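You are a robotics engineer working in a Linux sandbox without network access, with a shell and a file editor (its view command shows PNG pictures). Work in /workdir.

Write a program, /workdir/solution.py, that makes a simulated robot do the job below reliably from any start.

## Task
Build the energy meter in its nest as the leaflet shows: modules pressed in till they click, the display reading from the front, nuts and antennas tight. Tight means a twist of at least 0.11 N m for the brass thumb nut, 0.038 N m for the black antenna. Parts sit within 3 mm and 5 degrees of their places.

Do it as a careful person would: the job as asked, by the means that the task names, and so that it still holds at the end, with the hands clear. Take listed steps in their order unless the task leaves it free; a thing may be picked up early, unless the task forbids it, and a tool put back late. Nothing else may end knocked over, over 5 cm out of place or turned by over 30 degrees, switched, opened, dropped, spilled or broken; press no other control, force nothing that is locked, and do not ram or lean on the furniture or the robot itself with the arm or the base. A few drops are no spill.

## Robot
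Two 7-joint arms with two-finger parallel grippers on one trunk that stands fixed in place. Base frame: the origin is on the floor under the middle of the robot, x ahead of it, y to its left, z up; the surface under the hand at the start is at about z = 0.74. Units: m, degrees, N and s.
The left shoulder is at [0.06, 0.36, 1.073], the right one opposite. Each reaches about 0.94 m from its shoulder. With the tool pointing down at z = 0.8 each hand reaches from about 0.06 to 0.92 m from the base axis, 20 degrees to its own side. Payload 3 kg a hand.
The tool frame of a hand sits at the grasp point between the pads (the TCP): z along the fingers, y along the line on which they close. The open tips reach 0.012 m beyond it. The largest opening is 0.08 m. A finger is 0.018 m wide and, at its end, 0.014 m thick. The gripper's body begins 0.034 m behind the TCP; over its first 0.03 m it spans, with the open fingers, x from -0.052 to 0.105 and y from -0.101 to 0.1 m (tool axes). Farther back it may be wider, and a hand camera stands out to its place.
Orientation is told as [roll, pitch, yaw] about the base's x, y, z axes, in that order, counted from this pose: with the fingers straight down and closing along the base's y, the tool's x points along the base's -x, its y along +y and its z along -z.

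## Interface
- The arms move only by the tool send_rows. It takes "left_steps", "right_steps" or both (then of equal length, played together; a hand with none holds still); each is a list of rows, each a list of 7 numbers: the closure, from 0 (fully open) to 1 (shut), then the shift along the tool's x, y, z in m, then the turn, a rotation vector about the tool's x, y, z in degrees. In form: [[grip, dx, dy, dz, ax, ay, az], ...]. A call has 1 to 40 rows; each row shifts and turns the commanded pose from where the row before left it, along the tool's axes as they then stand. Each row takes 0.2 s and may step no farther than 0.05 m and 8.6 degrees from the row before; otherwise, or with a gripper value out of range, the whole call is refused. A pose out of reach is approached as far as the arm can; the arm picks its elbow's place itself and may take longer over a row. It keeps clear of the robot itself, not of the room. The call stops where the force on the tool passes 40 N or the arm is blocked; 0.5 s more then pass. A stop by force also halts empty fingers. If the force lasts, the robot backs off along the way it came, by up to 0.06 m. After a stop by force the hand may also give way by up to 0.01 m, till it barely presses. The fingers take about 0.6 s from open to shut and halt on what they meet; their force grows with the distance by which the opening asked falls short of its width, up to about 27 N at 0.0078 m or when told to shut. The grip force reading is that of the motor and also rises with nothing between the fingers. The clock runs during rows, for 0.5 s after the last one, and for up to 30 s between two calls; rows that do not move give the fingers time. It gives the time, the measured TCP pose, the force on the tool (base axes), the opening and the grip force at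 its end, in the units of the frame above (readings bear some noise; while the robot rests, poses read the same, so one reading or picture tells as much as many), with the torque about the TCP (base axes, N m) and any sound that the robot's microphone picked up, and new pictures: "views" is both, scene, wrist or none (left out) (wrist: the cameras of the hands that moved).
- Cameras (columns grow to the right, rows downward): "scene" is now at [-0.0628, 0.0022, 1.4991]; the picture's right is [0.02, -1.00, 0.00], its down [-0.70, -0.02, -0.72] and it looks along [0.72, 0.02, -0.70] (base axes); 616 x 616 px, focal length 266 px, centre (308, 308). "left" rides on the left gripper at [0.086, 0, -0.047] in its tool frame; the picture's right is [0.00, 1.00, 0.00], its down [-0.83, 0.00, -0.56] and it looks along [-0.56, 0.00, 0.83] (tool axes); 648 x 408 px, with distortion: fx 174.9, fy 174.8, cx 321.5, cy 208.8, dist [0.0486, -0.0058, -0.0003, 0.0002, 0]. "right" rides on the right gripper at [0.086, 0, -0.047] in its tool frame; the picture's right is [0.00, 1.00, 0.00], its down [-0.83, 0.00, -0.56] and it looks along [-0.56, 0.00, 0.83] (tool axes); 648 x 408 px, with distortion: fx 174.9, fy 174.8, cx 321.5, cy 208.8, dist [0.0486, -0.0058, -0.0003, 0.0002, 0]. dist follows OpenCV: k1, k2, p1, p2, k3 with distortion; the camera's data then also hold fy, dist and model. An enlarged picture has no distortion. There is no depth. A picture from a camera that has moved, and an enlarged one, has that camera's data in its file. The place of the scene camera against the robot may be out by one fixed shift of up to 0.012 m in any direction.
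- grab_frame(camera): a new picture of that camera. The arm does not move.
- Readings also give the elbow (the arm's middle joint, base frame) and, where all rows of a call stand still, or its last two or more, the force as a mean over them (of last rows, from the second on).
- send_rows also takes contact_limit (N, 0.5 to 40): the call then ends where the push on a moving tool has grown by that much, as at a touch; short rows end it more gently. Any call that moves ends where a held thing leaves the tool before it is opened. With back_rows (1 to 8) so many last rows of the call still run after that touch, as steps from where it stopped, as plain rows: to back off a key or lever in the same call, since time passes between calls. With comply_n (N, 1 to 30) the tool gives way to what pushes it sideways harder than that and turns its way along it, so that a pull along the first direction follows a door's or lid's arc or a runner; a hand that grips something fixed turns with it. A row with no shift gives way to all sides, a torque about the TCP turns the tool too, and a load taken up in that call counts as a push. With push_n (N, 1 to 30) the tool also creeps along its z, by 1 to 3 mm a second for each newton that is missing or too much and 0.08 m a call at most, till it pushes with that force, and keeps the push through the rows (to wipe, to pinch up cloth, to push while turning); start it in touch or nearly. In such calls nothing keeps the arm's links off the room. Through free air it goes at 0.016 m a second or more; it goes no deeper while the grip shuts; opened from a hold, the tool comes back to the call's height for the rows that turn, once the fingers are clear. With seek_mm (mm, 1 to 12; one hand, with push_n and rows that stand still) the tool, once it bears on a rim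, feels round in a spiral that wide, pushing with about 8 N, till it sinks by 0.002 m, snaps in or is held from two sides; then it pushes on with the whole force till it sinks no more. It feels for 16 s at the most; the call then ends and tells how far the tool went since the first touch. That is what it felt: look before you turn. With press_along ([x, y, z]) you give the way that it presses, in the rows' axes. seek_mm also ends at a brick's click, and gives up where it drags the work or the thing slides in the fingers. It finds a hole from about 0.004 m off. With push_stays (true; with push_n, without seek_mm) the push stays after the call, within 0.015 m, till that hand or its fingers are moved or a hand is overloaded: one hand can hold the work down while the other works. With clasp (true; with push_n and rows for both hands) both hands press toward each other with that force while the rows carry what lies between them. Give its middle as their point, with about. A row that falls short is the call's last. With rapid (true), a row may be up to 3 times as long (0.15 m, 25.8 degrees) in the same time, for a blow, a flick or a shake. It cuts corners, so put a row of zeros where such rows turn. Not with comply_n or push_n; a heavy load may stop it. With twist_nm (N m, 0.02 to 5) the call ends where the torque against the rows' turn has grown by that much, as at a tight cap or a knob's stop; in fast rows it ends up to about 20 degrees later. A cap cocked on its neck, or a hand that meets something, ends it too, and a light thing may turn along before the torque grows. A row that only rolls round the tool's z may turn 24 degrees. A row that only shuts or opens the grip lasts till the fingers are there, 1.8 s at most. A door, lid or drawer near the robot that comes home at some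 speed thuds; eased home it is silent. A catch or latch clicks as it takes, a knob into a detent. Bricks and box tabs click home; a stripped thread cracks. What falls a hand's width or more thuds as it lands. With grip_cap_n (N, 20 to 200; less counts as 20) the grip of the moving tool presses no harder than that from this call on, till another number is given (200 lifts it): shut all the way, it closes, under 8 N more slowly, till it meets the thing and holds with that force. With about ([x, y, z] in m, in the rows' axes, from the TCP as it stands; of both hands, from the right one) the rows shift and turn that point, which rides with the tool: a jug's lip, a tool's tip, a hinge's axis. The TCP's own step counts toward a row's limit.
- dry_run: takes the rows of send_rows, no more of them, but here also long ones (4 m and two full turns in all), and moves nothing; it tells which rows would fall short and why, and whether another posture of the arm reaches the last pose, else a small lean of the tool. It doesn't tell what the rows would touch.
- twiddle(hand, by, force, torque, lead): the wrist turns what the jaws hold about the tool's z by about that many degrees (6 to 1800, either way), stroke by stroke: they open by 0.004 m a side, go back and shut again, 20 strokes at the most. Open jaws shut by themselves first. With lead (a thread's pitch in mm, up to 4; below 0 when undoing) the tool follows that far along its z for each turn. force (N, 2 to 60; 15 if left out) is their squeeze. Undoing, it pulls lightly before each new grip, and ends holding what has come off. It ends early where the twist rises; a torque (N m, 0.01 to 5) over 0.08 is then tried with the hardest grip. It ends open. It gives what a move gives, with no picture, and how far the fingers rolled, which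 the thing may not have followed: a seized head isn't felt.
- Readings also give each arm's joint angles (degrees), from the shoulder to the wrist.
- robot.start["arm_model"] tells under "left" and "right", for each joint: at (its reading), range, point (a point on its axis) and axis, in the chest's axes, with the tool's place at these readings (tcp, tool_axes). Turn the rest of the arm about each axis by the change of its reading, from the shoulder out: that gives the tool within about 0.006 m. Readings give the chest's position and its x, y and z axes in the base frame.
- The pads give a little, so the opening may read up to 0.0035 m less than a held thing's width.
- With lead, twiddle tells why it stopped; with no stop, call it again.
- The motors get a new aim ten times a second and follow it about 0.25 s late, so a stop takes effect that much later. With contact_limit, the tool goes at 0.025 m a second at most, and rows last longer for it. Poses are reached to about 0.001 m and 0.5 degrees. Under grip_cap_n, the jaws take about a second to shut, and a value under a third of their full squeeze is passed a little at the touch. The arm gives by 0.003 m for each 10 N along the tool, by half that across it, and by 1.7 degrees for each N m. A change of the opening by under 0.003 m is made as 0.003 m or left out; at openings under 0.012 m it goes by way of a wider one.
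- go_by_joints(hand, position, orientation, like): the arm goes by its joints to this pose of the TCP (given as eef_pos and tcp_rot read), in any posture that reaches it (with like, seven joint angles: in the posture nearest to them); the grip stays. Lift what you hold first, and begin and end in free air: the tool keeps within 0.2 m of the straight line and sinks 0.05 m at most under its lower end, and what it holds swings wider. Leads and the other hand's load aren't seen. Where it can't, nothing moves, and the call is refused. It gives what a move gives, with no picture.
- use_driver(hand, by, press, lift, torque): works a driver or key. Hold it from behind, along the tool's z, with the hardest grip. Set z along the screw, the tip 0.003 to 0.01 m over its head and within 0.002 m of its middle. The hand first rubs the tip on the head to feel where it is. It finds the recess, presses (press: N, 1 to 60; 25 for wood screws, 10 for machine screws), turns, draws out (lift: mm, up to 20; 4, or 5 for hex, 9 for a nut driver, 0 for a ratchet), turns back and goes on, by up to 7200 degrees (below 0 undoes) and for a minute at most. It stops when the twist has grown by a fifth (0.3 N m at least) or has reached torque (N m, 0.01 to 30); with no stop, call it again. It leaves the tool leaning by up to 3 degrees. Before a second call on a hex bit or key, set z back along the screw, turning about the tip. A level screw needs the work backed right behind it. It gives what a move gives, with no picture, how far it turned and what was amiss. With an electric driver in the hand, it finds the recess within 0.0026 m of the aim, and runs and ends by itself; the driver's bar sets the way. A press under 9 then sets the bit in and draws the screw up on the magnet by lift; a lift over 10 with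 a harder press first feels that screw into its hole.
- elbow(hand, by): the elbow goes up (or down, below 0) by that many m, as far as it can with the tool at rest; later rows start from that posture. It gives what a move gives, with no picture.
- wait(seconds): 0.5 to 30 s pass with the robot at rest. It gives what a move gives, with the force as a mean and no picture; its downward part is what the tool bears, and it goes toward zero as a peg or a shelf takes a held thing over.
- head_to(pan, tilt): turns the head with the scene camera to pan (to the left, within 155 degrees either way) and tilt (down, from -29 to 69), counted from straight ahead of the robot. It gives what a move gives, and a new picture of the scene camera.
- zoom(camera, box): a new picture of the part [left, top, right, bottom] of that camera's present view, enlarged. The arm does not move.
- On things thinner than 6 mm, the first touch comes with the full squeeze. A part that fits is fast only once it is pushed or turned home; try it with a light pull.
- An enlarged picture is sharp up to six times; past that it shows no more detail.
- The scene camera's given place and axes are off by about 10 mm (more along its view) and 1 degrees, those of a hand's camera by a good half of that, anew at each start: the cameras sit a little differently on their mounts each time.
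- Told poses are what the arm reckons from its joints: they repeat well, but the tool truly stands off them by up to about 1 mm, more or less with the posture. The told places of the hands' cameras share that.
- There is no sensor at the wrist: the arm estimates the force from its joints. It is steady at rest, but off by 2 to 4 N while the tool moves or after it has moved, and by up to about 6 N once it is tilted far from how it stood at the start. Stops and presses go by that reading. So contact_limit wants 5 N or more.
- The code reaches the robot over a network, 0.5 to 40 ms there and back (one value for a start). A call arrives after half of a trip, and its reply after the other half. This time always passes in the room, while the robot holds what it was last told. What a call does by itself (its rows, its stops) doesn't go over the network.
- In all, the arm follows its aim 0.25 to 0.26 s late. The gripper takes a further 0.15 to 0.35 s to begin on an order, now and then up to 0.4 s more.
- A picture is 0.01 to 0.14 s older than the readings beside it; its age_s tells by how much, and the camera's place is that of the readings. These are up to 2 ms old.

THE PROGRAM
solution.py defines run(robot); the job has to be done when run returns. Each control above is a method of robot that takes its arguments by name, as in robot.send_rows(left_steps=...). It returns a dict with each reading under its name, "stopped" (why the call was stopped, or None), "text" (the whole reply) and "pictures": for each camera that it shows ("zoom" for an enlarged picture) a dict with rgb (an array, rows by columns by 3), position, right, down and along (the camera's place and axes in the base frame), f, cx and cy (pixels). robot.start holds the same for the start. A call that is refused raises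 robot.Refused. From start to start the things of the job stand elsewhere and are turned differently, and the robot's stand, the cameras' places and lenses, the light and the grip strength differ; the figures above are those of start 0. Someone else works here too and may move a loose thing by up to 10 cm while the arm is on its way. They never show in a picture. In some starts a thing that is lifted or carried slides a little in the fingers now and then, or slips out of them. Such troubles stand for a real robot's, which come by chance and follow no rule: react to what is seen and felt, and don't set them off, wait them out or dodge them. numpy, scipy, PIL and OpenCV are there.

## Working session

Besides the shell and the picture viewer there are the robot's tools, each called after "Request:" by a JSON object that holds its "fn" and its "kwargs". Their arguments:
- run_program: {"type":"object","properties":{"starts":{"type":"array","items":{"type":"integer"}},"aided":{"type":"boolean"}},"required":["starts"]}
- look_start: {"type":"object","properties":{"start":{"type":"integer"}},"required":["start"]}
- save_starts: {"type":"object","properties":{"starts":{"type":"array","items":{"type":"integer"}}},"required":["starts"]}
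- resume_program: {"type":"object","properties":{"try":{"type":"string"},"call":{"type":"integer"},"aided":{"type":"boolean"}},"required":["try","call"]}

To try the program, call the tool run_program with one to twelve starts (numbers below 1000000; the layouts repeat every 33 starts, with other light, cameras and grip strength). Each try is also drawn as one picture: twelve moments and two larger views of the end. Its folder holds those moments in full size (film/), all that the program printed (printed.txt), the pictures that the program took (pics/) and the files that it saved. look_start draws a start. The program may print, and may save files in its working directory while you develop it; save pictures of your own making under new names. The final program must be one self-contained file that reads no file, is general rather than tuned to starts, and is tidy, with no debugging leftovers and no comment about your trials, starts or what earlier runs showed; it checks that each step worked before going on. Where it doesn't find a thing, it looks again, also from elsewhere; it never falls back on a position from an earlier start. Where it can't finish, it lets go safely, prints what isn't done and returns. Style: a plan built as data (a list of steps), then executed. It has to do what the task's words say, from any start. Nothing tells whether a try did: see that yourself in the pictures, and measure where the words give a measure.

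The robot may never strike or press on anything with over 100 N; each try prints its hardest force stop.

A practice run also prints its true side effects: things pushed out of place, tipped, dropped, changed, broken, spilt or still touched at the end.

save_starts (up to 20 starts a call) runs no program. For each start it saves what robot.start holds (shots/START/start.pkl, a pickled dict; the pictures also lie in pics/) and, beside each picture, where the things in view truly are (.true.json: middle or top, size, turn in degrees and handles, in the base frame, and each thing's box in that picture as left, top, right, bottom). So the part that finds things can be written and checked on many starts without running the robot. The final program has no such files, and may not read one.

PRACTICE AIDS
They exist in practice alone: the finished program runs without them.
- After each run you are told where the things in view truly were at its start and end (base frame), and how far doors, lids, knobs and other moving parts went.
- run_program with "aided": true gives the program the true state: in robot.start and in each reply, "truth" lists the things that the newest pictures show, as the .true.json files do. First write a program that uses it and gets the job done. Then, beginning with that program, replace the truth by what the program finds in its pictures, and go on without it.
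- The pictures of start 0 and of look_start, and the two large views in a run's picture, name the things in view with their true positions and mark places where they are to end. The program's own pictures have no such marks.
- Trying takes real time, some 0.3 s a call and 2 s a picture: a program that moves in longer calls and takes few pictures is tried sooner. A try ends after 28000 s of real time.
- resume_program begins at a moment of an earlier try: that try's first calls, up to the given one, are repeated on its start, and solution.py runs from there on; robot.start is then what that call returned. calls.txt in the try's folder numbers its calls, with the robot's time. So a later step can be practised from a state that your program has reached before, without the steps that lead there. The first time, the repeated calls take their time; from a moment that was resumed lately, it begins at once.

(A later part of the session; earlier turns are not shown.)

```bash
cd /workdir/dev; cat src/30_arm.py src/40_parts.py
```

```text
# ---------------------------------------------------------------- the robot

FULL_GAP = 80.0
TIP, PAD_TOP, PAD_HALF = 12.0, -5.4, 8.7
CAMERA_AXES = np.array([[0, -0.8267, -0.5626], [1, 0, 0], [0, -0.5626, 0.8267]])
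CAMERA_AT = np.array([86.0, 0.0, -47.0])

# The hand without its fingers: body, rear box, camera, camera bracket, wrist.
HAND = np.array([box(21, 102, (-56, -33.5)), box(31, 104, (-105, -56)), box((-53, -28), 20, (-110, -45.5)),
                 shift(89, 0, -68) @ turn("y", -32) @ box(12.7, 14, 12.7), box((20, 95), 15, (-105, -72)),
                 box(52, 52, (-260, -100))])

# The finger on the tool's +y side, with y counted from its pad: its solid, and the edges that the hand's camera sees.
FINGER = np.array([box(PAD_HALF, (0, 14.4), (PAD_TOP, TIP)), shift(0, 16, -13) @ turn("x", 30) @ box(10.3, 3.8, 8.5),
                   box(10.5, (16, 26), (-35, -20))])
FINGER_EDGES = np.array([
    [(-8.59, 8.2, -5.52), (-8.54, 0.3, -5.33)], [(-8.5, 8.1, -5.7), (8.5, 8.09, -5.67)],
    [(8.67, 9.5, -5.2), (8.69, 9.55, 9.0)], [(7.19, 9.9, 11.29), (7.08, 1.0, 11.16)],
    [(8.7, 14.49, -5.3), (8.44, 14.48, 8.4)], [(8.72, 15.69, -5.4), (10.08, 24.04, -20.05)],
    [(-9.12, 8.04, -5.64), (-10.33, 16.45, -20.21)],
])


def fingers(gap):
    return np.concatenate([turn("z", a) @ shift(0, gap / 2, 0) @ FINGER for a in (0, 180)])


def finger_edges(gap):
    return np.vstack([line(*(ends + [0, gap / 2, 0]) * [1, side, 1], 14) for ends in FINGER_EDGES for side in (1, -1)])


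def camera_pose(picture):
    """The camera's pose as the robot tells it."""
    pose = shift(*np.asarray(picture["position"]) * 1000)
    u, _, vt = np.linalg.svd(np.array([picture[k] for k in ("right", "down", "along")], float).T)
    pose[:3, :3] = u @ vt
    return pose


class Camera:
    """A camera that takes enlarged pictures, with its mounting error and its colour cast taken out."""

    def __init__(self, robot, name):
        self.robot, self.name = robot, name
        self.lens = robot.start["pictures"][name]
        self.size = np.array(self.lens["rgb"].shape[1::-1])
        self.error = np.eye(4)
        self.gain = np.full(3, 1 / 255, np.float32)

    def frame(self, told, points):
        """The corners of the part of the whole picture that shows the points, from that told pose."""
        q = apply(inv(told @ self.error), points)
        flat = q[:, :2] / np.maximum(q[:, 2:], 5.0)
        k1, k2 = self.lens.get("dist", (0, 0))[:2]
        r2 = np.minimum((flat ** 2).sum(1, keepdims=True), 5.0)
        pixels = flat * (1 + k1 * r2 + k2 * r2 ** 2) * self.lens["f"] + [self.lens["cx"], self.lens["cy"]]
        return pixels.min(0), pixels.max(0)

    def zoom(self, low, high):
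        """The told pose of the camera, and a picture of that part of its view."""
        least = self.size / 13
        half, middle = np.maximum((high - low) / 2, least), np.clip((low + high) / 2, least, self.size - least)
        part = np.r_[np.maximum(middle - half, 0), np.minimum(middle + half, self.size)]
        picture = self.robot.zoom(camera=self.name, box=np.round(part, 1).tolist())["pictures"]["zoom"]
        told = camera_pose(picture)
        centre = np.array([picture["cx"], picture["cy"]]) - 0.5
        return told, View(picture["rgb"].astype(np.float32) * self.gain, told @ self.error, picture["f"], centre)

    def balance(self, view, points, true_colour):
        """Set the colours right by points that mostly show a known colour."""
        self.gain = self.gain * np.float32(true_colour / np.median(sample(view.rgb, view.pixels(points[view.shows(points)])), axis=0))


class Arm:
    """One arm: its motions, its gripper and its camera."""

    def __init__(self, robot, name):
        self.robot, self.name = robot, name
        self.side = 1 if name == "left" else -1
        chest = np.array(robot.start["chest position"]) * 1000
        self.shoulder = chest + np.array(robot.start["arm_model"][name]["point"][0]) * 1000
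        self.park = tool_pose((400, self.side * 455, 1000))
        self.camera = Camera(robot, name)
        self.offsets, self.shunned = [], []
        self.opening, self.clicked = FULL_GAP, False
        self.read(robot.start)
        self.aim = self.pose.copy()

    def read(self, reply):
        self.reply = reply
        self.pose = shift(*np.array(reply[self.name + "_eef_pos"]) * 1000)
        self.pose[:3, :3] = Rotation.from_euler("xyz", reply[self.name + "_tcp_rot"], degrees=True).as_matrix() @ DOWN[:3, :3]
        self.gap = reply[self.name + "_finger_gap"] * 1000
        self.force = np.array(reply[self.name + "_contact_force"])
        self.clicked |= "snap" in str(reply.get("heard"))
        return reply

    @property
    def parked(self):
        return apart(self.aim, self.park)[0] < 20

    def posture(self, poses):
        """For each pose of the tool, with the elbow up: the span from shoulder to wrist, and the wrist's twist, bend and roll."""
        def dot(a, b):
            return (a * b).sum(-1, keepdims=True)

        z = poses[:, :3, 2]
        flange = poses[:, :3, 3] - 207 * z - self.shoulder
        forearm = unit(unit(flange * [1, 1, 0]) - 0.45 * UP)
        for _ in range(5):
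            out = unit(forearm - z * dot(forearm, z))
            wrist = flange - 88 * out
            span = np.clip(np.sqrt(dot(wrist, wrist)), 100, 719)
            dip = np.arccos((span ** 2 + 392.8 ** 2 - 326.6 ** 2) / (2 * span * 392.8)) + np.radians(12.1)
            across = unit(np.cross(UP, wrist))
            forearm = unit(wrist) * np.cos(dip) + np.cross(across, unit(wrist)) * np.sin(dip)
        twist, bend = np.degrees(np.arccos(np.clip([dot(np.cross(out, z), across), dot(forearm, z)], -1, 1)))
        roll = self.side * np.degrees(np.arctan2(dot(out, poses[:, :3, 1]), -dot(out, poses[:, :3, 0])))
        return np.hstack([span, twist, bend, wrap(roll - 45)]).T

    def strain(self, poses):
        """How near each pose of the tool is to the limits of the arm, or to poses that it shuns: 0 at ease, 1 at about the limit."""
        span, twist, bend, roll = self.posture(poses)
        crowding = np.linalg.norm(poses[:, :2, 3] - self.park[:2, 3] * [1, -1], axis=1)
        limits = [(400 - crowding) / 150, (span - 670) / 38, (360 - span) / 90, (32 - bend) / 20, (twist - 70) / 45,
                  (np.abs(roll) - 135) / 22, 0 * span]
        for pose in self.shunned:
            off = (poses - pose) ** 2
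            limits.append(1.6 * np.exp(-off[:, :2, 3].sum(1) / 900 - off[:, :3, :3].sum((1, 2)) / 0.6))
        return np.max(limits, axis=0)

    def unwound(self, pose):
        """The tool's place, lean and yaw, the yaw counted so that turning between two of them keeps within the wrist's range."""
        out, lean = pose[:3, 3] - self.shoulder, unit(np.cross(pose[:3, 2], UP)) * angle(pose[:3, 2], -UP)
        near = np.degrees(np.arctan2(out[1], out[0])) - self.side * (45 + self.posture(pose[None])[3, 0])
        return np.r_[pose[:3, 3], lean[:2], near + wrap(heading(spin(-lean) @ pose @ DOWN) - near)]

    def between(self, a, b, step):
        """Poses from a to b that speed up and slow down, step apart at the most."""
        first = self.unwound(a)
        change = self.unwound(b) - first
        change[5] = wrap(change[5]) if abs(wrap(change[5])) < 12 else change[5]
        rows = max(np.linalg.norm(change[:3]) / step, (np.hypot(*change[3:5]) + abs(change[5])) / 8)
        if rows <= 1:
            return [b]
        index = np.arange(int(np.ceil(rows)) + 2)
        speed = np.minimum((np.minimum(index, index[::-1]) + 0.5) / 2, 1.0)
        return [shift(*x[:3]) @ spin((*x[3:5], 0)) @ turn("z", x[5]) @ DOWN for x in first + np.outer(np.cumsum(speed) / speed.sum(), change)]

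    def path(self, goals, step):
        return [pose for a, b in zip((self.aim, *goals), goals) for pose in self.between(a, b, step)]

    def rows(self, poses):
        closure = float(np.clip(1 - self.opening / FULL_GAP, 0, 1))
        steps = [inv(a) @ b for a, b in zip((self.aim, *poses), poses)]
        return {self.name + "_steps": [[closure, *np.round(step[:3, 3] / 1000, 6).tolist(), *np.round(rotvec(step), 4).tolist()]
                                       for step in steps]}

    def manages(self, goals):
        """Whether a dry run gets the tool through the goals."""
        poses = self.path(goals, 45)
        return "fall short" not in self.robot.dry_run(**self.rows(poses[::-(len(poses) // 41 + 1)][::-1]))["text"]

    def play(self, poses, **options):
        """Send the poses as rows; the reply tells why they stopped, if they did."""
        for first in range(0, len(poses), 40):
            self.read(self.robot.send_rows(**self.rows(poses[first:first + 40]), **options))
            self.aim = poses[first:first + 40][-1]
            if self.reply["stopped"]:
                break
        distance, turned = apart(self.aim, self.pose)
        if self.reply["stopped"] or "push_n" in options or distance > 4 or turned > 2:
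            self.aim = self.pose.copy()
        return self.reply

    def go(self, *goals, step=45.0):
        """Move through free air by way of the goals."""
        for way in (goals, goals[-1:]):
            if self.play(self.path(way, step))["stopped"]:
                raise Trouble(f"the {self.name} arm was stopped: {self.reply['stopped']}")
            distance, turned = apart(self.pose, goals[-1])
            if distance < 4 and turned < 2:
                return
            if distance > 20:
                break
        self.shunned.append(goals[-1])
        raise Trouble(f"the {self.name} arm fell short")

    def rise(self, height):
        """Go straight up as far as the arm can, up to that much."""
        self.play(self.path([raised(self.aim, height)], 20))

    def unwind(self):
        """Rise well above the table, and go by the joints into a plain posture."""
        self.rise(max(1050 - self.aim[2, 3], 0))
        self.read(self.robot.go_by_joints(hand=self.name, position=[0.52, 0.2 * self.side, 1.05], orientation=[0, 0, 0],
                                          like=[19, -10, 0, 133, 0, 55, 19]))
        self.aim = self.pose.copy()

    def straighten(self):
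        """Bring the elbow back up; over many moves it wanders aside, toward the wall or into the head's view."""
        def joint(number):
            return self.reply[self.name + "_joint angles"][number - 1]

        if abs(joint(3)) > 20:
            self.read(self.robot.elbow(hand=self.name, by=0.3))
        if self.parked and (abs(joint(3)) > 45 or joint(6) < 0):
            self.unwind()
            self.go(self.park)

    def retire(self):
        """Go to the parking pose from high above the table."""
        self.go(self.park)
        self.straighten()

    def feel(self, goal, limit, step=4.0):
        """Move slowly till the goal is reached or the push grows by limit newtons; whether something was touched."""
        return bool(self.play(self.between(self.aim, goal, step), contact_limit=limit)["stopped"])

    def push(self, force, **options):
        """Push along the tool with that many newtons, then draw back till the push is gone."""
        self.play([self.aim] * (3 if options else 15), push_n=force, **options)
        for _ in range(3):
            if self.force[2] > 5:
                back = 0.5 * self.force[2]
                self.play([raised(self.aim, share * back) for share in (0.3, 0.7, 1, 1)])
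                self.settle()
        self.aim = self.pose.copy()

    def twist(self, degrees, torque, lead):
        """Turn what is between the fingers, stroke by stroke; how far they rolled, and whether the torque was reached."""
        reply = self.read(self.robot.twiddle(hand=self.name, by=degrees, force=15, torque=torque, lead=lead))
        self.aim, self.opening = self.pose.copy(), self.gap
        return reply.get("fingers rolled", 0), "torque" in str(reply["stopped"])

    def settle(self):
        """Rest a moment, and bring the reckoning of the commanded pose closer to the measured one."""
        self.read(self.robot.wait(seconds=0.5))
        miss = np.r_[self.pose[:3, 3] - self.aim[:3, 3], rotvec(self.pose @ inv(self.aim))]
        self.aim = nudged(self.aim, 0.4 * miss)

    def grip(self, opening, rows=1, **options):
        self.opening = opening
        return self.play([self.aim] * rows, **options)

    def mount(self):
        """The pose of the camera in the tool's frame, as the robot tells it."""
        pose = shift(*(np.mean(self.offsets, axis=0) if self.offsets else CAMERA_AT))
        pose[:3, :3] = CAMERA_AXES
        return pose

    def look(self, points):
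        """An enlarged picture of the points, from where the arm rests."""
        told, view = self.camera.zoom(*self.camera.frame(self.pose @ self.mount(), points))
        self.offsets.append(apply(inv(self.pose), told[:3, 3]))
        view.tool = told @ inv(self.mount())
        view.screen = view.tool @ fingers(self.gap)
        return view

    def calibrate(self):
        """Find how the camera sits on its mount, from the edges of the fingers at two openings."""
        views, edges = [], []
        for opening in (FULL_GAP, 24.0):
            self.grip(opening, rows=5)
            self.settle()
            view = self.look(corners(self.pose @ box(20, opening / 2 + 26, (-25, 19))))
            views.append(View(view.rgb, np.eye(4), view.f, view.centre))
            edges.append(finger_edges((opening + self.gap) / 2))
        edges = {id(view): placed(inv(self.mount()), some) for view, some in zip(views, edges)}
        shifts = [shift(*by) for by in spots(*2 * [np.arange(-16.5, 17, 1.5)], np.arange(-36, 37, 1.5))]
        support = sum(edge_support(view, edges[id(view)][::3], shifts) for view in views)
        fit = fit_pose(views, lambda view, _: edges[id(view)], np.eye(4), [10, 10, 10, 1, 1, 1], (2, 1.5, 1, 0.6, 0.4, 0.3),
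                       start=shifts[support.argmax()])
        if fit.share < 0.55:
            raise Trouble(f"the {self.name} camera does not see the fingers")
        self.camera.error = inv(fit.pose)


# ---------------------------------------------------------------- the parts
# A board's frame lies in the middle of its top face with x toward the terminal or the antenna sockets.
# A small part's frame lies in its middle with z up; on the meter, its x runs along the boards.

@dataclass(eq=False)
class Kind:
    """What a part looks like, how it may lie, and where the fingers may take it.

    colours pairs a colour with points at which it shows. rests are the turns in which the part lies on a level
    surface, alike those that leave it as it is, guises those that only the mark on its top tells apart; the mark
    of a round part is a row of radii at which its top is plain. A grip from above is a frame on its top, the width
    there along that frame's y, and how far the finger tips reach below it; a deep grip on a flat part may have one of
    the leans. Let go at one of its tilts, the part rocks back onto its face.
    """
    name: str
    solid: np.ndarray
    edges: object
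    colours: list
    rests: list
    alike: list
    grips: list
    round: bool = False
    flat: bool = False
    mark: np.ndarray = None
    guises: list = field(default_factory=lambda: LEVEL)
    tilts: tuple = (0,)
    leans: tuple = (0, 12, -12, 24, -24)

    @cached_property
    def hull(self):
        return corners(self.solid)

    @cached_property
    def radius(self):
        return np.linalg.norm(self.hull, axis=1).max()


def colour(hue=(0, 360), saturation=(0, 1), value=(0, 9)):
    """The test for a colour in a picture that is balanced so that the bare table is a grey of about 0.6."""
    return lambda hsv: np.all((hsv >= [hue[0], saturation[0], value[0]]) & (hsv <= [hue[1], saturation[1], value[1]]), axis=-1)


GREEN = colour((95, 150), (0.45, 1), (0.08, 9))
PURPLE = colour((245, 300), (0.4, 1), (0.08, 9))
ORANGE = colour((15, 45), (0.5, 1), (0.25, 9))
BLUE = colour((198, 232), (0.64, 1), (0.12, 9))
BRASS = colour((28, 90), (0.35, 1), (0.1, 9))
BROWN = colour((10, 48), (0.2, 1), (0.06, 0.55))
BLACK = colour(value=(0, 0.2))
WHITE = colour(saturation=(0, 0.25), value=(0.18, 9))

LEVEL = [np.eye(4)]
HALF_TURNS = [turn("z", a) for a in (0, 180)]
FOUR_WAYS = [*HALF_TURNS, turn("x", 180), turn("y", 180)]
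FACES = [np.eye(4), turn("y", 90), turn("x", 90), turn("y", 180), turn("y", -90), turn("x", -90)]
MARK_GRAIN = 0.125
SPINS = [turn("z", a) for a in range(0, 360, 15)]
STUDS = [(-80, 21), (-80, -21), (50, 21), (50, -21)]
POSTS = [(78, 18), (78, -18)]


def board_edges(sockets, eye):
    out = [oblong((0, 0, 0), 90, 28, 16, 0.06)]
    out += [arc((*stud, 0), radius, 14) for stud in STUDS for radius in (5.3, 3.0)]
    for x, half_x, half_y in sockets:
        out += [walls((x, 0), (half_x + 2.2, half_y + 2.2), 0, 3.6, eye, count=5),
                walls((x, 0), (half_x + 0.5, half_y + 0.5), 0, 3.6, eye, inside=True, count=5)]
    return np.vstack(out)


def power_edges(eye):
    return np.vstack([board_edges([(-54, 11, 17), (-22, 7, 10), (2, 7, 10), (26, 7, 10)], eye),
                      block((73, 0, 7.5), (9, 20, 7.5), eye)])


def logic_edges(eye):
    return np.vstack([board_edges([(-48, 20, 13), (22, 15, 11)], eye), rim((-10, 0, 10.7), 6.3, eye, near=False),
                      *(flanks(post, 3.1, 4, 9, eye, 4) for post in POSTS)])


def cover_edges(eye):
    return np.vstack([oblong((0, 0, 0), 73, 28, 16, 0.06), oblong((-33, 0, 0), 18, 11), oblong((21.25, 10.65, 0), 30, 6.05),
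                      *(arc((x, y, 0), 3.1, 14) for x, y, _ in spots((-65, 65), (-21, 21), 0))])


def antenna_edges(eye):
    return np.vstack([flanks((0, 0), 5.9, -29, -15, eye, 5), flanks((0, 0), 5.3, -11, 33, eye, 12),
                      rim((0, 0, -38), 5.7, eye, near=True), rim((0, 0, -30.2), 5.9, eye, near=True),
                      rim((0, 0, 36), 4.6, eye, near=False, half=1.0)])


def nest_edges(eye):
    out = [oblong((0, 0, 0), 96, 33, 16)]
    for stud in STUDS:
        out += [flanks(stud, 2.5, 10, 43, eye), flanks(stud, 2.5, 48, 55, eye, 3), rim((*stud, 4.4), 5.3, eye, near=True, count=6), arc((*stud, 57), 1.4, 6)]
    return np.vstack(out)


def nut_edges(eye):
    return lathed([(9.3, -3.6, 6.5), (5.8, -6.7, -3.6)], [(8.55, 6.5), (2.8, 6.5), (8.55, -3.6), (5.6, -6.7), (3.4, -6.7)], eye)


def stencil(half, lines=(), frame=None):
    """The mark on a face of these half sizes: lines of text, each with its x and y range, or an embossed oblong."""
    ink = np.zeros(np.rint(2 * np.array(half[::-1]) / MARK_GRAIN).astype(int), np.float32)

    def pixel(x, y):
        return round((half[0] + x) / MARK_GRAIN), round((half[1] - y) / MARK_GRAIN)

    for text, x, y in lines:
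        sheet = cv2.putText(np.zeros((90, 500), np.uint8), text, (9, 60), cv2.FONT_HERSHEY_SIMPLEX, 2, 1, 7)
        left, top, width, height = cv2.boundingRect(sheet)
        (a, b), (c, d) = pixel(x[0], y[1]), pixel(x[1], y[0])
        ink[b:d, a:c] = cv2.resize(sheet[top:top + height, left:left + width].astype(np.float32), (c - a, d - b))
    if frame:
        a = np.radians(np.arange(5, 360, 10))
        ring = np.c_[np.cos(a), np.sin(a)]
        cv2.polylines(ink, [np.array([pixel(*p) for p in 1.6 * ring + np.sign(ring) * (np.array(frame) - 1.6)])], True, 1, 2)
    return cv2.GaussianBlur(ink, (0, 0), 2)


def module(name, half, colours, mark, face=None, outline=None, alike=LEVEL, guises=FOUR_WAYS):
    """A block that is pressed into a socket; face gives the half sizes of an oblong on its top."""
    def edges(eye):
        lines = [oblong((0, 0, half[2]), *face, 6, 0.2)] if face and eye[2] > half[2] + 0.15 * np.hypot(*eye[:2]) else []
        return np.vstack([outline(half, eye) if outline else block(np.zeros(3), half, eye), *lines])
    grips = [(shift(z=half[2]), 2 * half[1], bite) for bite in (8.5, 7, 5.5)]
    return Kind(name, np.array([box(*half)]), edges, colours, FACES if face else FACES[:3], alike, grips, mark=mark, guises=guises)


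def turned(name, radius, half, bites, edges, colours, rests=FACES[:2], **more):
    return Kind(name, np.array([box(radius, radius, half)]), edges, colours, rests, SPINS,
                [(shift(z=half), 2 * radius, bite) for bite in bites], round=True, **more)


def board(name, solid, edges, colours, grips):
    return Kind(name, np.array(solid), edges, colours, LEVEL, LEVEL, grips, flat=True)


BY_THE_EDGES = [(shift(x), 56, bite) for bite in (4.2, 2.8) for x in (-15, 5, -35, -52)]
BARE = spots((-70, -35, 0, 35, 60), (-24, 24), 0)
POWER = board("power board", [box(90, 28, (-1.6, 0)), box((-67.2, 35.2), 12.2, (0, 3.8)), box((-67.2, -40.8), 19.2, (0, 3.8)),
                              box((64, 82), 20, (0, 15))],
              power_edges, [(GREEN, BARE), (ORANGE, spots((67, 79), (-15, 0, 15), 15))],
              [*BY_THE_EDGES, *((shift(x, 0, 3.8), 24.4, 3) for x in (2, -22, 26)), (shift(73, 0, 15), 40, 10), (shift(-54, 0, 3.8), 38.4, 3),
               (shift(73, 0, 15) @ turn("z", 90), 18, 10)])
LOGIC = board("logic board", [box(90, 28, (-1.6, 0)), box((-70.2, 39.2), 15.2, (0, 3.8)), box((-16.3, -3.7), 6.3, (0, 10.7)),
                              box((73.5, 82.5), 22.5, (0, 9.5))],
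              logic_edges, [(PURPLE, BARE), (BRASS, spots(78, (-18, 18), (3, 6))), (BLACK, spots((-12, -8), (-3, 3), 8))],
              [*BY_THE_EDGES, (shift(-10, 0, 10.7), 12.6, 6.5), (shift(22, 0, 3.8), 26.4, 3), (shift(-48, 0, 3.8), 30.4, 3),
               *((shift(-10, 0, 10.7) @ turn("z", a), 12.6, 6) for a in (90, 45, -45))])
COVER = board("cover", [box(73, 28, (-18, 0))], cover_edges,
              [(WHITE, spots((-58, -12, 25, 58), (-22, 22), 0)), (colour((200, 240), (0.35, 1)), spots((-7, 49.5), (6, 10, 15), 0))],
              [(shift(x), 56, 7) for x in (0, 20, -20, 40, -40)])
SUPPLY = module("supply module", (11, 17, 8), [(BLACK, spots((-7, 0, 7), (-12, 12), (-4, 6)))],
                stencil((8.5, 5.5), [("Haldruk", (-7.4, 7.4), (0.1, 3.1)), ("5 V 3 W", (-7.4, 7.4), (-3.7, -0.8))]))
TRANSFORMER = module("transformer", (7, 10, 9.5), [(BLUE, spots((-5, 5), (-7, 0, 7), (-7, 0, 7)))], stencil((5.3, 8.3), frame=(4.5, 7.5)),
                     outline=bevelled, alike=HALF_TURNS, guises=[turn("x", a) for a in (0, 180, 90, 270)])
MARKED = {TRANSFORMER: module("transformer", (7, 10, 9.5), TRANSFORMER.colours, None, face=(4.5, 7.5), outline=bevelled)}
DISPLAY = module("display", (20, 13, 6.5), [(WHITE, spots((-18, 0, 18), (-11, 11), (-4, 6)))],
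                 stencil((15.5, 8.6), [("00000.0", (-14.4, 14.4), (-0.2, 5.6)), ("kWh", (3.7, 14.4), (-7.9, -4))]), face=(17, 9.9))
RADIO = module("radio module", (15, 11, 6.2), [(lambda hsv: BROWN(hsv) | WHITE(hsv), spots((-11, 0, 11), (-7, 7), (-4, 4))),
                                                (BROWN, spots((-12, 12), (-8, 8), -4))],
               stencil((9.5, 5), [("Ionbury", (-7.7, 7.7), (-0.1, 3.8)), ("RM-24", (-6.3, 6.3), (-3.9, -1))]), face=(12.5, 8.5))
SPACER = turned("spacer", 6, 12, (13, 10), lambda eye: tube(6, 2.9, 12, eye), [(WHITE, spots((-3, 3), (-3, 3), (-9, -4, 1)))],
                mark=np.arange(3.5, 5, 0.2), guises=[np.eye(4), turn("y", 180)])
NUT = turned("thumb nut", 9, 6.5, (9.5, 7.5), nut_edges, [(BRASS, spots((-5, 5), (-5, 5), (-3, 1, 5)))], [*FACES[:2], FACES[3]],
             mark=np.arange(3.6, 7.9, 0.2), guises=[np.eye(4), shift(z=3) @ turn("y", 180)], tilts=(0, 20, -20))
ANTENNA = turned("antenna", 5.9, 38, (18,), antenna_edges, [(BLACK, spots((-2, 2), (-2, 2), (-20, -5, 10, 25))), (BRASS, spots((-3, 3), (-3, 3), -37))])
NEST = board("nest", [box(104, 41, (-9, 0)), *(shift(*stud, 0) @ box(2.5, 2.5, (0, 57)) for stud in STUDS)], nest_edges,
             [(WHITE, spots((-60, -20, 20), (-15, 15), 0))], [])
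```

```bash
cd /workdir/dev; cat src/45_bench.py src/50_finding.py
```

```text
# ---------------------------------------------------------------- the bench
# The bench's frame lies on the table under the middle of the nest, with x toward the leaflet and y to the left.

TABLE_HEIGHT = 740.0
MAT = box((-123, 135), 349, (0, 8))
MAT_COLOUR = np.array([0.27, 0.415, 0.58])
ON_MAT = spots(np.arange(-110, 121, 10), np.arange(-330, 331, 10), 8)
NEST_ON_BENCH = shift(0, 0, 17) @ turn("z", -90)
FIXTURES = np.array([
    box(600, 900, (-50, 0)), MAT,
    *(shift(-34, -160 - 48 * k, 8) @ box(2, 2, (0, 9)) for k in range(4)),  # pegs for the spacers
    *(shift(-85, -155 - 52 * k, 8) @ box(2, 2, (0, 6)) for k in range(4)),  # pegs for the nuts
    *(shift(x, y, 8) @ box(20, 4, (0, 9)) for x, y, _ in spots((5, 90), (190, 270), 0)),  # rails for the boards
    box((-147, 350), (-700, -389), (0, 81)), box((-110, 330), (-700, -420), (0, 145)),  # bin, and what is heaped in it
    box((-150, 320), (390, 700), (0, 70)), box((-900, 600), (690, 800), (0, 1200)),  # tray and wall
])
LEAFLET_ON_BENCH = shift(176, 0, 0)
LEAFLET = np.array([turn("y", 27) @ box((0, 90), 209, (0, 305)), box((3, 195), 209, (0, 5))])
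TABLE_EDGE = -395
OPEN_TABLE = np.array([box((TABLE_EDGE, 340), 389, 999), box((TABLE_EDGE, -148), 520, 999)])


def within(solid, point):
    return bool((np.abs(np.linalg.inv(solid) @ np.r_[point, 1])[..., :3].max(-1) <= 1).any())


def bench_edges(eye):
    nest = placed(NEST_ON_BENCH, nest_edges(apply(inv(NEST_ON_BENCH), eye)))
    return np.vstack([oblong((6, 0, 8), 129, 349, 40, 0.04), nest])


def leaflet_edges(_):
    """The sides and the foot of the leaflet, and the lines between its lowest panels."""
    uprights = [line((0, y, 6), (0, y, height), count) for y, height, count in ((208, 150, 24), (-208, 150, 24), (99, 99, 8), (-51, 99, 8))]
    return placed(turn("y", 27), np.vstack([*uprights, *(line((0, -208, z), (0, 208, z), count) for z, count in ((6, 24), (99, 12)))]))


class Ground:
    """What a loose part may lie on: the table, the mat, and the level solids on them."""

    def __init__(self, bench, *solids):
        boxes = np.concatenate([bench @ FIXTURES[:2], *solids])
        self.bench, self.into = bench, np.linalg.inv(boxes)[:, :2]
        self.tops = boxes[:, 2, 3] + np.abs(boxes[:, 2, 2])

    def heights(self, points):
        over = np.abs(self.into @ np.c_[points, np.ones(len(points))].T).max(1) <= 1
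        return np.where(over, self.tops[:, None], self.tops[0]).max(0)

    def under(self, point):
        return np.r_[point[:2], self.heights(point[None])]

    def settled(self, kind, pose):
        """The pose of a small part, made level if it nearly is, and then set on the ground if it nearly lies there."""
        up = max(np.vstack([axes := squared(kind, pose)[:3, :3].T, -axes]), key=lambda axis: axis[2])
        if kind.flat or angle(up, UP) > 4.5:
            return pose
        pose = nudged(pose, np.r_[0, 0, 0, unit(np.cross(up, UP)) * angle(up, UP)])
        sunk = self.under(pose[:3, 3])[2] - apply(squared(kind, pose), kind.hull)[:, 2].min()
        return raised(pose, sunk) if -2 < sunk < 3.5 else pose

    def plain(self, point):
        """Whether there is nothing but the table, or nothing but the mat, round a point."""
        heights = self.heights(point + 12 * spots((-1, 0, 1), (-1, 0, 1), 0))
        return np.ptp(heights) == 0 and heights[0] <= self.tops[1]

    def places(self, view, pixels):
        """Where small things lie that the picture shows at these pixels."""
        out = view.at_height(pixels, self.tops[0] + 8)
        for level in np.unique(self.tops):
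            points = view.at_height(pixels, level + 8)
            out = np.where(self.heights(points)[:, None] >= level, points, out)
        return out


# ---------------------------------------------------------------- finding things in pictures

def seen_edges(edges):
    """The edges of a shape as fit_pose asks for them."""
    return lambda view, pose: edges(apply(inv(pose), view.eye))


def resting(kind, attitude, floor):
    """The pose of a part that is turned so and touches the floor under its origin."""
    pose = attitude.copy()
    pose[:3, 3] = floor - UP * (kind.hull @ attitude[2, :3]).min()
    return pose


def squared(kind, pose):
    """The pose of a lying round part, spun about its axis so that its y is level; any other pose as it is."""
    if not kind.round or abs(pose[2, 2]) > 0.95:
        return pose
    return pose @ turn("z", np.degrees(np.arctan2(pose[2, 1], pose[2, 0])))


class Matcher:
    """Slides a part's outline and colours over a picture, up to reach mm from a place."""

    def __init__(self, kind, view, centre, reach, grain=None):
        self.kind, self.grain = kind, grain or max(0.6, kind.radius / 36)
        self.step = np.degrees(2.5 * self.grain / kind.radius)
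        self.patch = view.aimed_at(centre, reach + 1.3 * kind.radius + 6, self.grain)
        self.slack = int(reach / self.grain)
        self.hsv = cv2.cvtColor(self.patch.rgb, cv2.COLOR_RGB2HSV)
        self.tints = [test(self.hsv) for test, _ in kind.colours]

    @cached_property
    def windows(self):
        layers = np.concatenate([self.patch.edge_maps, self.tints], dtype=np.float32)
        return np.lib.stride_tricks.sliding_window_view(layers, 2 * (2 * self.slack + 1,), (1, 2))

    def gather(self, layer, pixels):
        column, row = np.clip(np.rint(pixels).astype(int) - self.slack, 0, self.windows.shape[1] - 1).T
        return self.windows[layer, row, column].mean(0)

    def scores(self, pose):
        """How well the picture shows a part that lies so, for each shift of it by whole pixels."""
        pixels, normals = edge_normals(self.patch, placed(pose, self.kind.edges(apply(inv(pose), self.patch.eye))))
        tint = [self.gather(DIRECTIONS + i, self.patch.pixels(apply(pose, points))) for i, (_, points) in enumerate(self.kind.colours)]
        return self.gather(direction_bins(normals), pixels) * (0.15 + 0.85 * tint[0]) * (0.5 + 0.5 * sum(tint) / len(tint))

    def match(self, pose):
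        """The best place for a part that is turned so and lies that high."""
        patch, score = self.patch, self.scores(pose)
        row, column = np.unravel_index(score.argmax(), score.shape)
        found = pose.copy()
        found[:3, 3] = patch.at_height(patch.pixels(pose[:3, 3]) + [column - self.slack, row - self.slack], pose[2, 3])
        return Fit(found, float(score.max()))

    def level(self, floor):
        """The best match for each way in which the part can rest on a level floor."""
        kind, out = self.kind, []
        for rest in kind.rests:
            period = 1 if kind.round and rest[2, 2] > 0.9 else 360 if kind.round or kind.flat else 180
            poses = [resting(kind, turn("z", yaw) @ rest, floor) for yaw in np.arange(0, period, 1.5 * self.step)]
            for pose in poses:
                pose[:3, 3] = self.patch.at_height(self.patch.centre, pose[2, 3])
            out.append(best(map(self.match, poses)))
        return out

    def tilted(self, fit):
        """Improve a match by tipping and lifting the part."""
        steps = np.array(list(itertools.product((0,), (0,), *4 * [(-1, 0, 1)]))) * [0, 0, 0.06 * self.kind.radius, 1.5, 1.5, 1]
        for size in (1, 1, 0.5):
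            fit = best(self.match(nudged(fit.pose, size * step * np.repeat([1, self.step], 3))) for step in steps)
        return fit


def best(fits):
    return max(fits, key=lambda fit: fit.share)


def mosaic(views):
    """One picture made of several that a camera took from one place."""
    f = max(view.f for view in views)
    flat = np.vstack([(np.array([(0, 0), view.rgb.shape[1::-1]]) - view.centre) / view.f for view in views])
    width, height = (np.ptp(flat, axis=0) * f).astype(int)
    out = View(np.zeros((height, width, 3), np.float32), views[0].pose, f, -flat.min(0) * f)
    for view in views:
        scale = f / view.f
        warp = np.c_[scale * np.eye(2), out.centre - scale * view.centre]
        cv2.warpAffine(view.rgb, warp, (width, height), out.rgb, cv2.INTER_LINEAR, cv2.BORDER_TRANSPARENT)
    return out


def blobs(view, ground):
    """Places where the picture differs from what lies round about, the plainest first."""
    middle = view.at_height(np.array(view.rgb.shape[1::-1]) / 2, ground.tops[0])
    shrink = min(0.8 / view.scale(middle), 1.0)
    small = cv2.resize(np.clip(view.tones * 14, 0, 255).astype(np.uint8), None, fx=shrink, fy=shrink, interpolation=cv2.INTER_AREA)
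    odd = cv2.GaussianBlur(np.linalg.norm(small.astype(np.float32) - cv2.medianBlur(small, 41), axis=2), (0, 0), 3)
    rows, columns = np.nonzero((odd == ndimage.maximum_filter(odd, 9)) & (odd > 5))
    order = np.argsort(-odd[rows, columns])
    return ground.places(view, (np.c_[columns, rows][order] + 0.5) / shrink)


def detect(kind, view, ground, places, known):
    """The parts of a kind that the picture shows near the places, the likeliest first; known is a solid of other things."""
    found, tried = [], np.empty((0, 3))
    reach = 1.1 * kind.radius + 2 if kind is not ANTENNA else 25
    for place in places[~hidden(places, view.eye, known)]:
        if within(ground.bench @ OPEN_TABLE, place) and np.all(np.linalg.norm(tried - place, axis=1) > 0.5 * reach):
            tried = np.vstack([tried, place])
            matcher = Matcher(kind, view, place, reach)
            if all(tint.sum() * matcher.grain ** 2 > area for tint, area in zip(matcher.tints, (0.3 * kind.radius ** 2, 12))):
                fit = best(matcher.level(ground.under(place)))
                if fit.share > 0.2:
                    middle = fit.pose[:3, 3]
                    found.append(best(Matcher(kind, view, middle, 0.2 * kind.radius + 3).level(ground.under(middle))))
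    out = []
    for fit in sorted(found, key=lambda fit: -fit.share):
        if kind.flat and not out:
            fit = Matcher(kind, view, fit.pose[:3, 3], 20).tilted(fit)
        beyond = fit.pose[:3, 3] + 40 * unit(fit.pose[:3, 3] - view.eye)
        if not any(hidden(beyond[None], view.eye, other.pose @ kind.solid)[0] for other in out):
            out += [fit] * (not hidden(raised(fit.pose, 15 * kind.flat)[None, :3, 3], view.eye, known)[0])
    return out


def locate(kind, view, ground, place, reach):
    """The pose of a loose part that rests within reach mm of a place in a close picture."""
    def fitted(pose):
        pose = fit_pose([view], seen_edges(kind.edges), pose, spread, matcher.grain * np.array([2.5, 1.5, 1])).pose
        fit = fit_pose([view], seen_edges(kind.edges), pose, spread, (0.7, 0.5, 0.4))
        return Fit(fit.pose, fit.share * matcher.match(fit.pose).share)

    place = best(Matcher(kind, view, place, reach).level(ground.under(place))).pose[:3, 3]
    matcher, spread = Matcher(kind, view, place, 0.2 * kind.radius + 3), [9, 9, 0.6, 0.05, 0.05, 9]
    if kind.flat:
        return locate_board(kind, view, matcher, ground.under(place))
    starts = [fit.pose for fit in matcher.level(ground.under(place))]
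    return best(map(fitted, starts + [pose @ turn("x", 90) for pose in starts if kind is TRANSFORMER and abs(pose[2, 0]) > 0.9]))


def attitudes(kind, step):
    """Turns that are about step degrees apart and cover all the ways in which a part can stand, lie or lean."""
    count = int(41253 / step ** 2)
    axes = [turn("z", 137.508 * i) @ turn("y", np.degrees(np.arccos(1 - (2 * i + 1) / count))) for i in range(count)]
    return [axis @ turn("z", a) for axis in axes for a in np.arange(0, 1 if kind.round else 180, step)]


def sweep(kind, views, place, reach, grain, step):
    """For each attitude of a part, the place within reach at which the pictures together show it best; the likeliest first."""
    matchers = [Matcher(kind, view, place, 1.3 * reach, grain) for view in views]
    points, cells, fits = place + spots(*3 * [np.arange(-reach, reach, grain)]), [], []
    for matcher in matchers:
        columns, rows = np.rint(matcher.patch.pixels(points) - matcher.patch.centre).astype(int).T + matcher.slack
        cells.append(np.ravel_multi_index((rows, columns), 2 * [2 * matcher.slack + 1], mode="clip"))
    for attitude in attitudes(kind, step):
        score = sum(np.sqrt(matcher.scores(shift(*place) @ attitude)).take(some) for matcher, some in zip(matchers, cells))
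        fits.append(Fit(shift(*points[score.argmax()]) @ attitude, score.max()))
    return [fit.pose for fit in sorted(fits, key=lambda fit: -fit.share)]


def triangulate(kind, views, pose):
    """The pose of a small part that is somewhere near the one given, from pictures that were taken from different sides."""
    def fitted(start, spread=(9, 9, 9, 9, 9, 9)):
        fit = fit_pose(views, seen_edges(kind.edges), start, spread, (3, 2, 1.5, 1, 0.7, 0.5, 0.4), play=0.6)
        matches = [Matcher(kind, view, fit.pose[:3, 3], 2).match(fit.pose).share for view in views]
        return Fit(fit.pose, fit.share * np.prod(matches) ** (1 / len(views)))

    size = min(kind.radius, 22)
    place = sweep(kind, views, pose[:3, 3], 24, size / 8, 500 / max(kind.radius, 20))[0][:3, 3]
    anew = best(map(fitted, [pose, *sweep(kind, views, place, 0.5 * size, size / 14, 300 / max(kind.radius, 20))[:12]]))
    kept = fitted(pose, (2, 2, 0.2, 0.05, 0.05, 3))
    return anew if anew.share > 1.12 * kept.share else Fit(kept.pose, max(anew.share, kept.share))


def locate_board(kind, view, matcher, floor):
    """The pose of a board, which may lie on rails or lean on other things."""
    level = [matcher.level(floor + height * UP)[0] for height in (0, 6, 12, 18)]
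    poses = [fit.pose for fit in level + [matcher.tilted(fit) for fit in level[::2]]]
    poses = [fit_pose([view], seen_edges(kind.edges), pose, [9, 9, 9, 8, 8, 9], reaches).pose
             for pose in poses for reaches in ((7, 4, 2.5, 1.5, 1, 0.7), (3, 2, 1.5, 1, 0.7))]
    return refine(kind, view, max(poses, key=lambda pose: agreement(kind, view, pose)))


def likeliest(view, edges, pose, reach, step, yaws=0):
    """The pose shifted along its x and y by up to reach, and turned by the yaws; those that suit the picture best come first."""
    edges = edges(apply(inv(pose), view.eye))
    edges, shifts = edges[view.shows(apply(pose, edges[:, :3]))], np.arange(-reach, reach + 0.1, step)
    poses = [pose @ shift(x, y, 0) @ turn("z", yaw) for x, y, yaw in spots(shifts, shifts, yaws)]
    support = edge_support(view, edges, poses, max(0.8 * step * view.scale(pose[:3, 3]), 1.5))
    return [poses[i] for i in np.argsort(-support)]


def refine(kind, view, pose):
    """The pose of a part, improved by one more picture."""
    def fitted(start, spread):
        return fit_pose([view], seen_edges(kind.edges), pose, spread, (2, 1.5, 1, 0.7, 0.5)[not kind.flat:], start=start).pose

    if kind.flat:
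        starts = [pose, *likeliest(view, kind.edges, pose, 9.6, 1.2, np.arange(-3, 4))[:4]]
        return best(Fit(found, agreement(kind, view, found)) for found in (fitted(start, [5, 5, 2, 1.5, 1.5, 3]) for start in starts))
    tilt = 0.05 if np.abs(pose[2, :3]).max() > np.cos(np.radians(0.5)) else 2
    seen = Matcher(kind, view, pose[:3, 3], 4).match(pose)
    return Fit(fitted(seen.pose, [2, 2, 1, tilt, tilt, 3]), seen.share)


def agreement(kind, view, pose):
    """How much better than by chance the picture shows the edges of a board that lies so."""
    edges = placed(pose, kind.edges(apply(inv(pose), view.eye)))
    pixels, normals = edge_normals(view, edges[view.shows(edges[:, :3])])
    columns, rows = np.rint(pixels).astype(int).T
    return 1.6 * (view.edge_maps[direction_bins(normals), rows, columns].sum() / max(len(rows), 0.4 * len(edges)) - 0.5)


def held_pose(kind, view, pose):
    """The pose of a part in the fingers: about the one given, unless it has slid down or swung about their closing line."""
    def slid(x, z, pitch, yaw=0):
        return view.tool @ shift(x, 0, z + 7) @ turn("y", pitch) @ turn("z", yaw) @ shift(0, 0, -7) @ inv(view.tool)

    def fitted(x, z, pitch, yaw=0):
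        fit = fit_pose([view], seen_edges(kind.edges), slid(0, z, pitch) @ pose, spread, (1.5, 1, 0.6, 0.4),
                       view.tool, slid(x, z, pitch, yaw) @ pose)
        distance, turned = apart(fit.pose, pose)
        return Fit(fit.pose, fit.share - 0.04 * min(distance + turned / 2, 4))

    edges = placed(pose, kind.edges(apply(inv(pose), view.eye)))
    edges = edges[view.shows(edges[:, :3])]
    spread = [1, 0.5, 1, 1, 1, 1] if kind.flat else [0.6, 0.3, 1, 0.3, 0.7, 0.3]
    pitches = np.arange(-40, 41) * np.degrees(1 / kind.radius)
    slides = spots(np.arange(-4, 4.1) if kind.flat else 0, np.arange(-3, 8, 0.7), pitches[np.abs(pitches) < 21])
    support = edge_support(view, edges, [slid(*slide) for slide in slides], max(0.4 * view.scale(pose[:3, 3]), 1.5))
    slides = [(0, 0, 0), (-1.5, 0, 0), (1.5, 0, 0), *slides[np.argsort(-support)[:4]]]
    return best(fitted(*slide, yaw) for slide in slides for yaw in ((0, -1, 1) if kind.flat else (0,)))


def mark_evidence(kind, view, pose):
    """How strongly what the picture shows of a part's top speaks for, or against, its lying so."""
    top = pose @ shift(0, 0, kind.hull[:, 2].max())
    if kind.round:
        points = apply(top, spots(*2 * [np.arange(-0.9, 1, 0.3)], 0)[:, None, None] + kind.mark[:, None, None] * arc((0, 0, 0), 1, 24)[:, :3])
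    else:
        height, width = np.array(kind.mark.shape) + 20
        x, y = np.meshgrid(np.arange(width) - width / 2, height / 2 - np.arange(height))
        points = apply(top, np.stack([x, y, 0 * x], -1) * MARK_GRAIN)
    facing = unit(view.eye - top[:3, 3]) @ top[:3, 2] * view.shows(points.reshape(-1, 3)[::61]).mean() ** 2
    if facing < 0.25:
        return 0.0
    face = sample(view.tones, view.pixels(points)).mean(-1)
    if kind.round:
        score = min(2 * np.log(0.1 * kind.hull[:, 0].max() / (np.percentile(np.ptp(face, axis=1), 85, axis=1).min() + 0.01)), 2)
    else:
        face = cv2.GaussianBlur(face, (0, 0), 1)
        ink = cv2.GaussianBlur(np.abs(face - ndimage.median_filter(face, footprint=np.indices((33, 33)).sum(0) % 5 == 0)), (0, 0), 2)
        score = (cv2.matchTemplate(ink, kind.mark, cv2.TM_CCOEFF_NORMED).max() - 0.28) / 0.08
    return (facing - 0.25) * max(score, -1.5)
```

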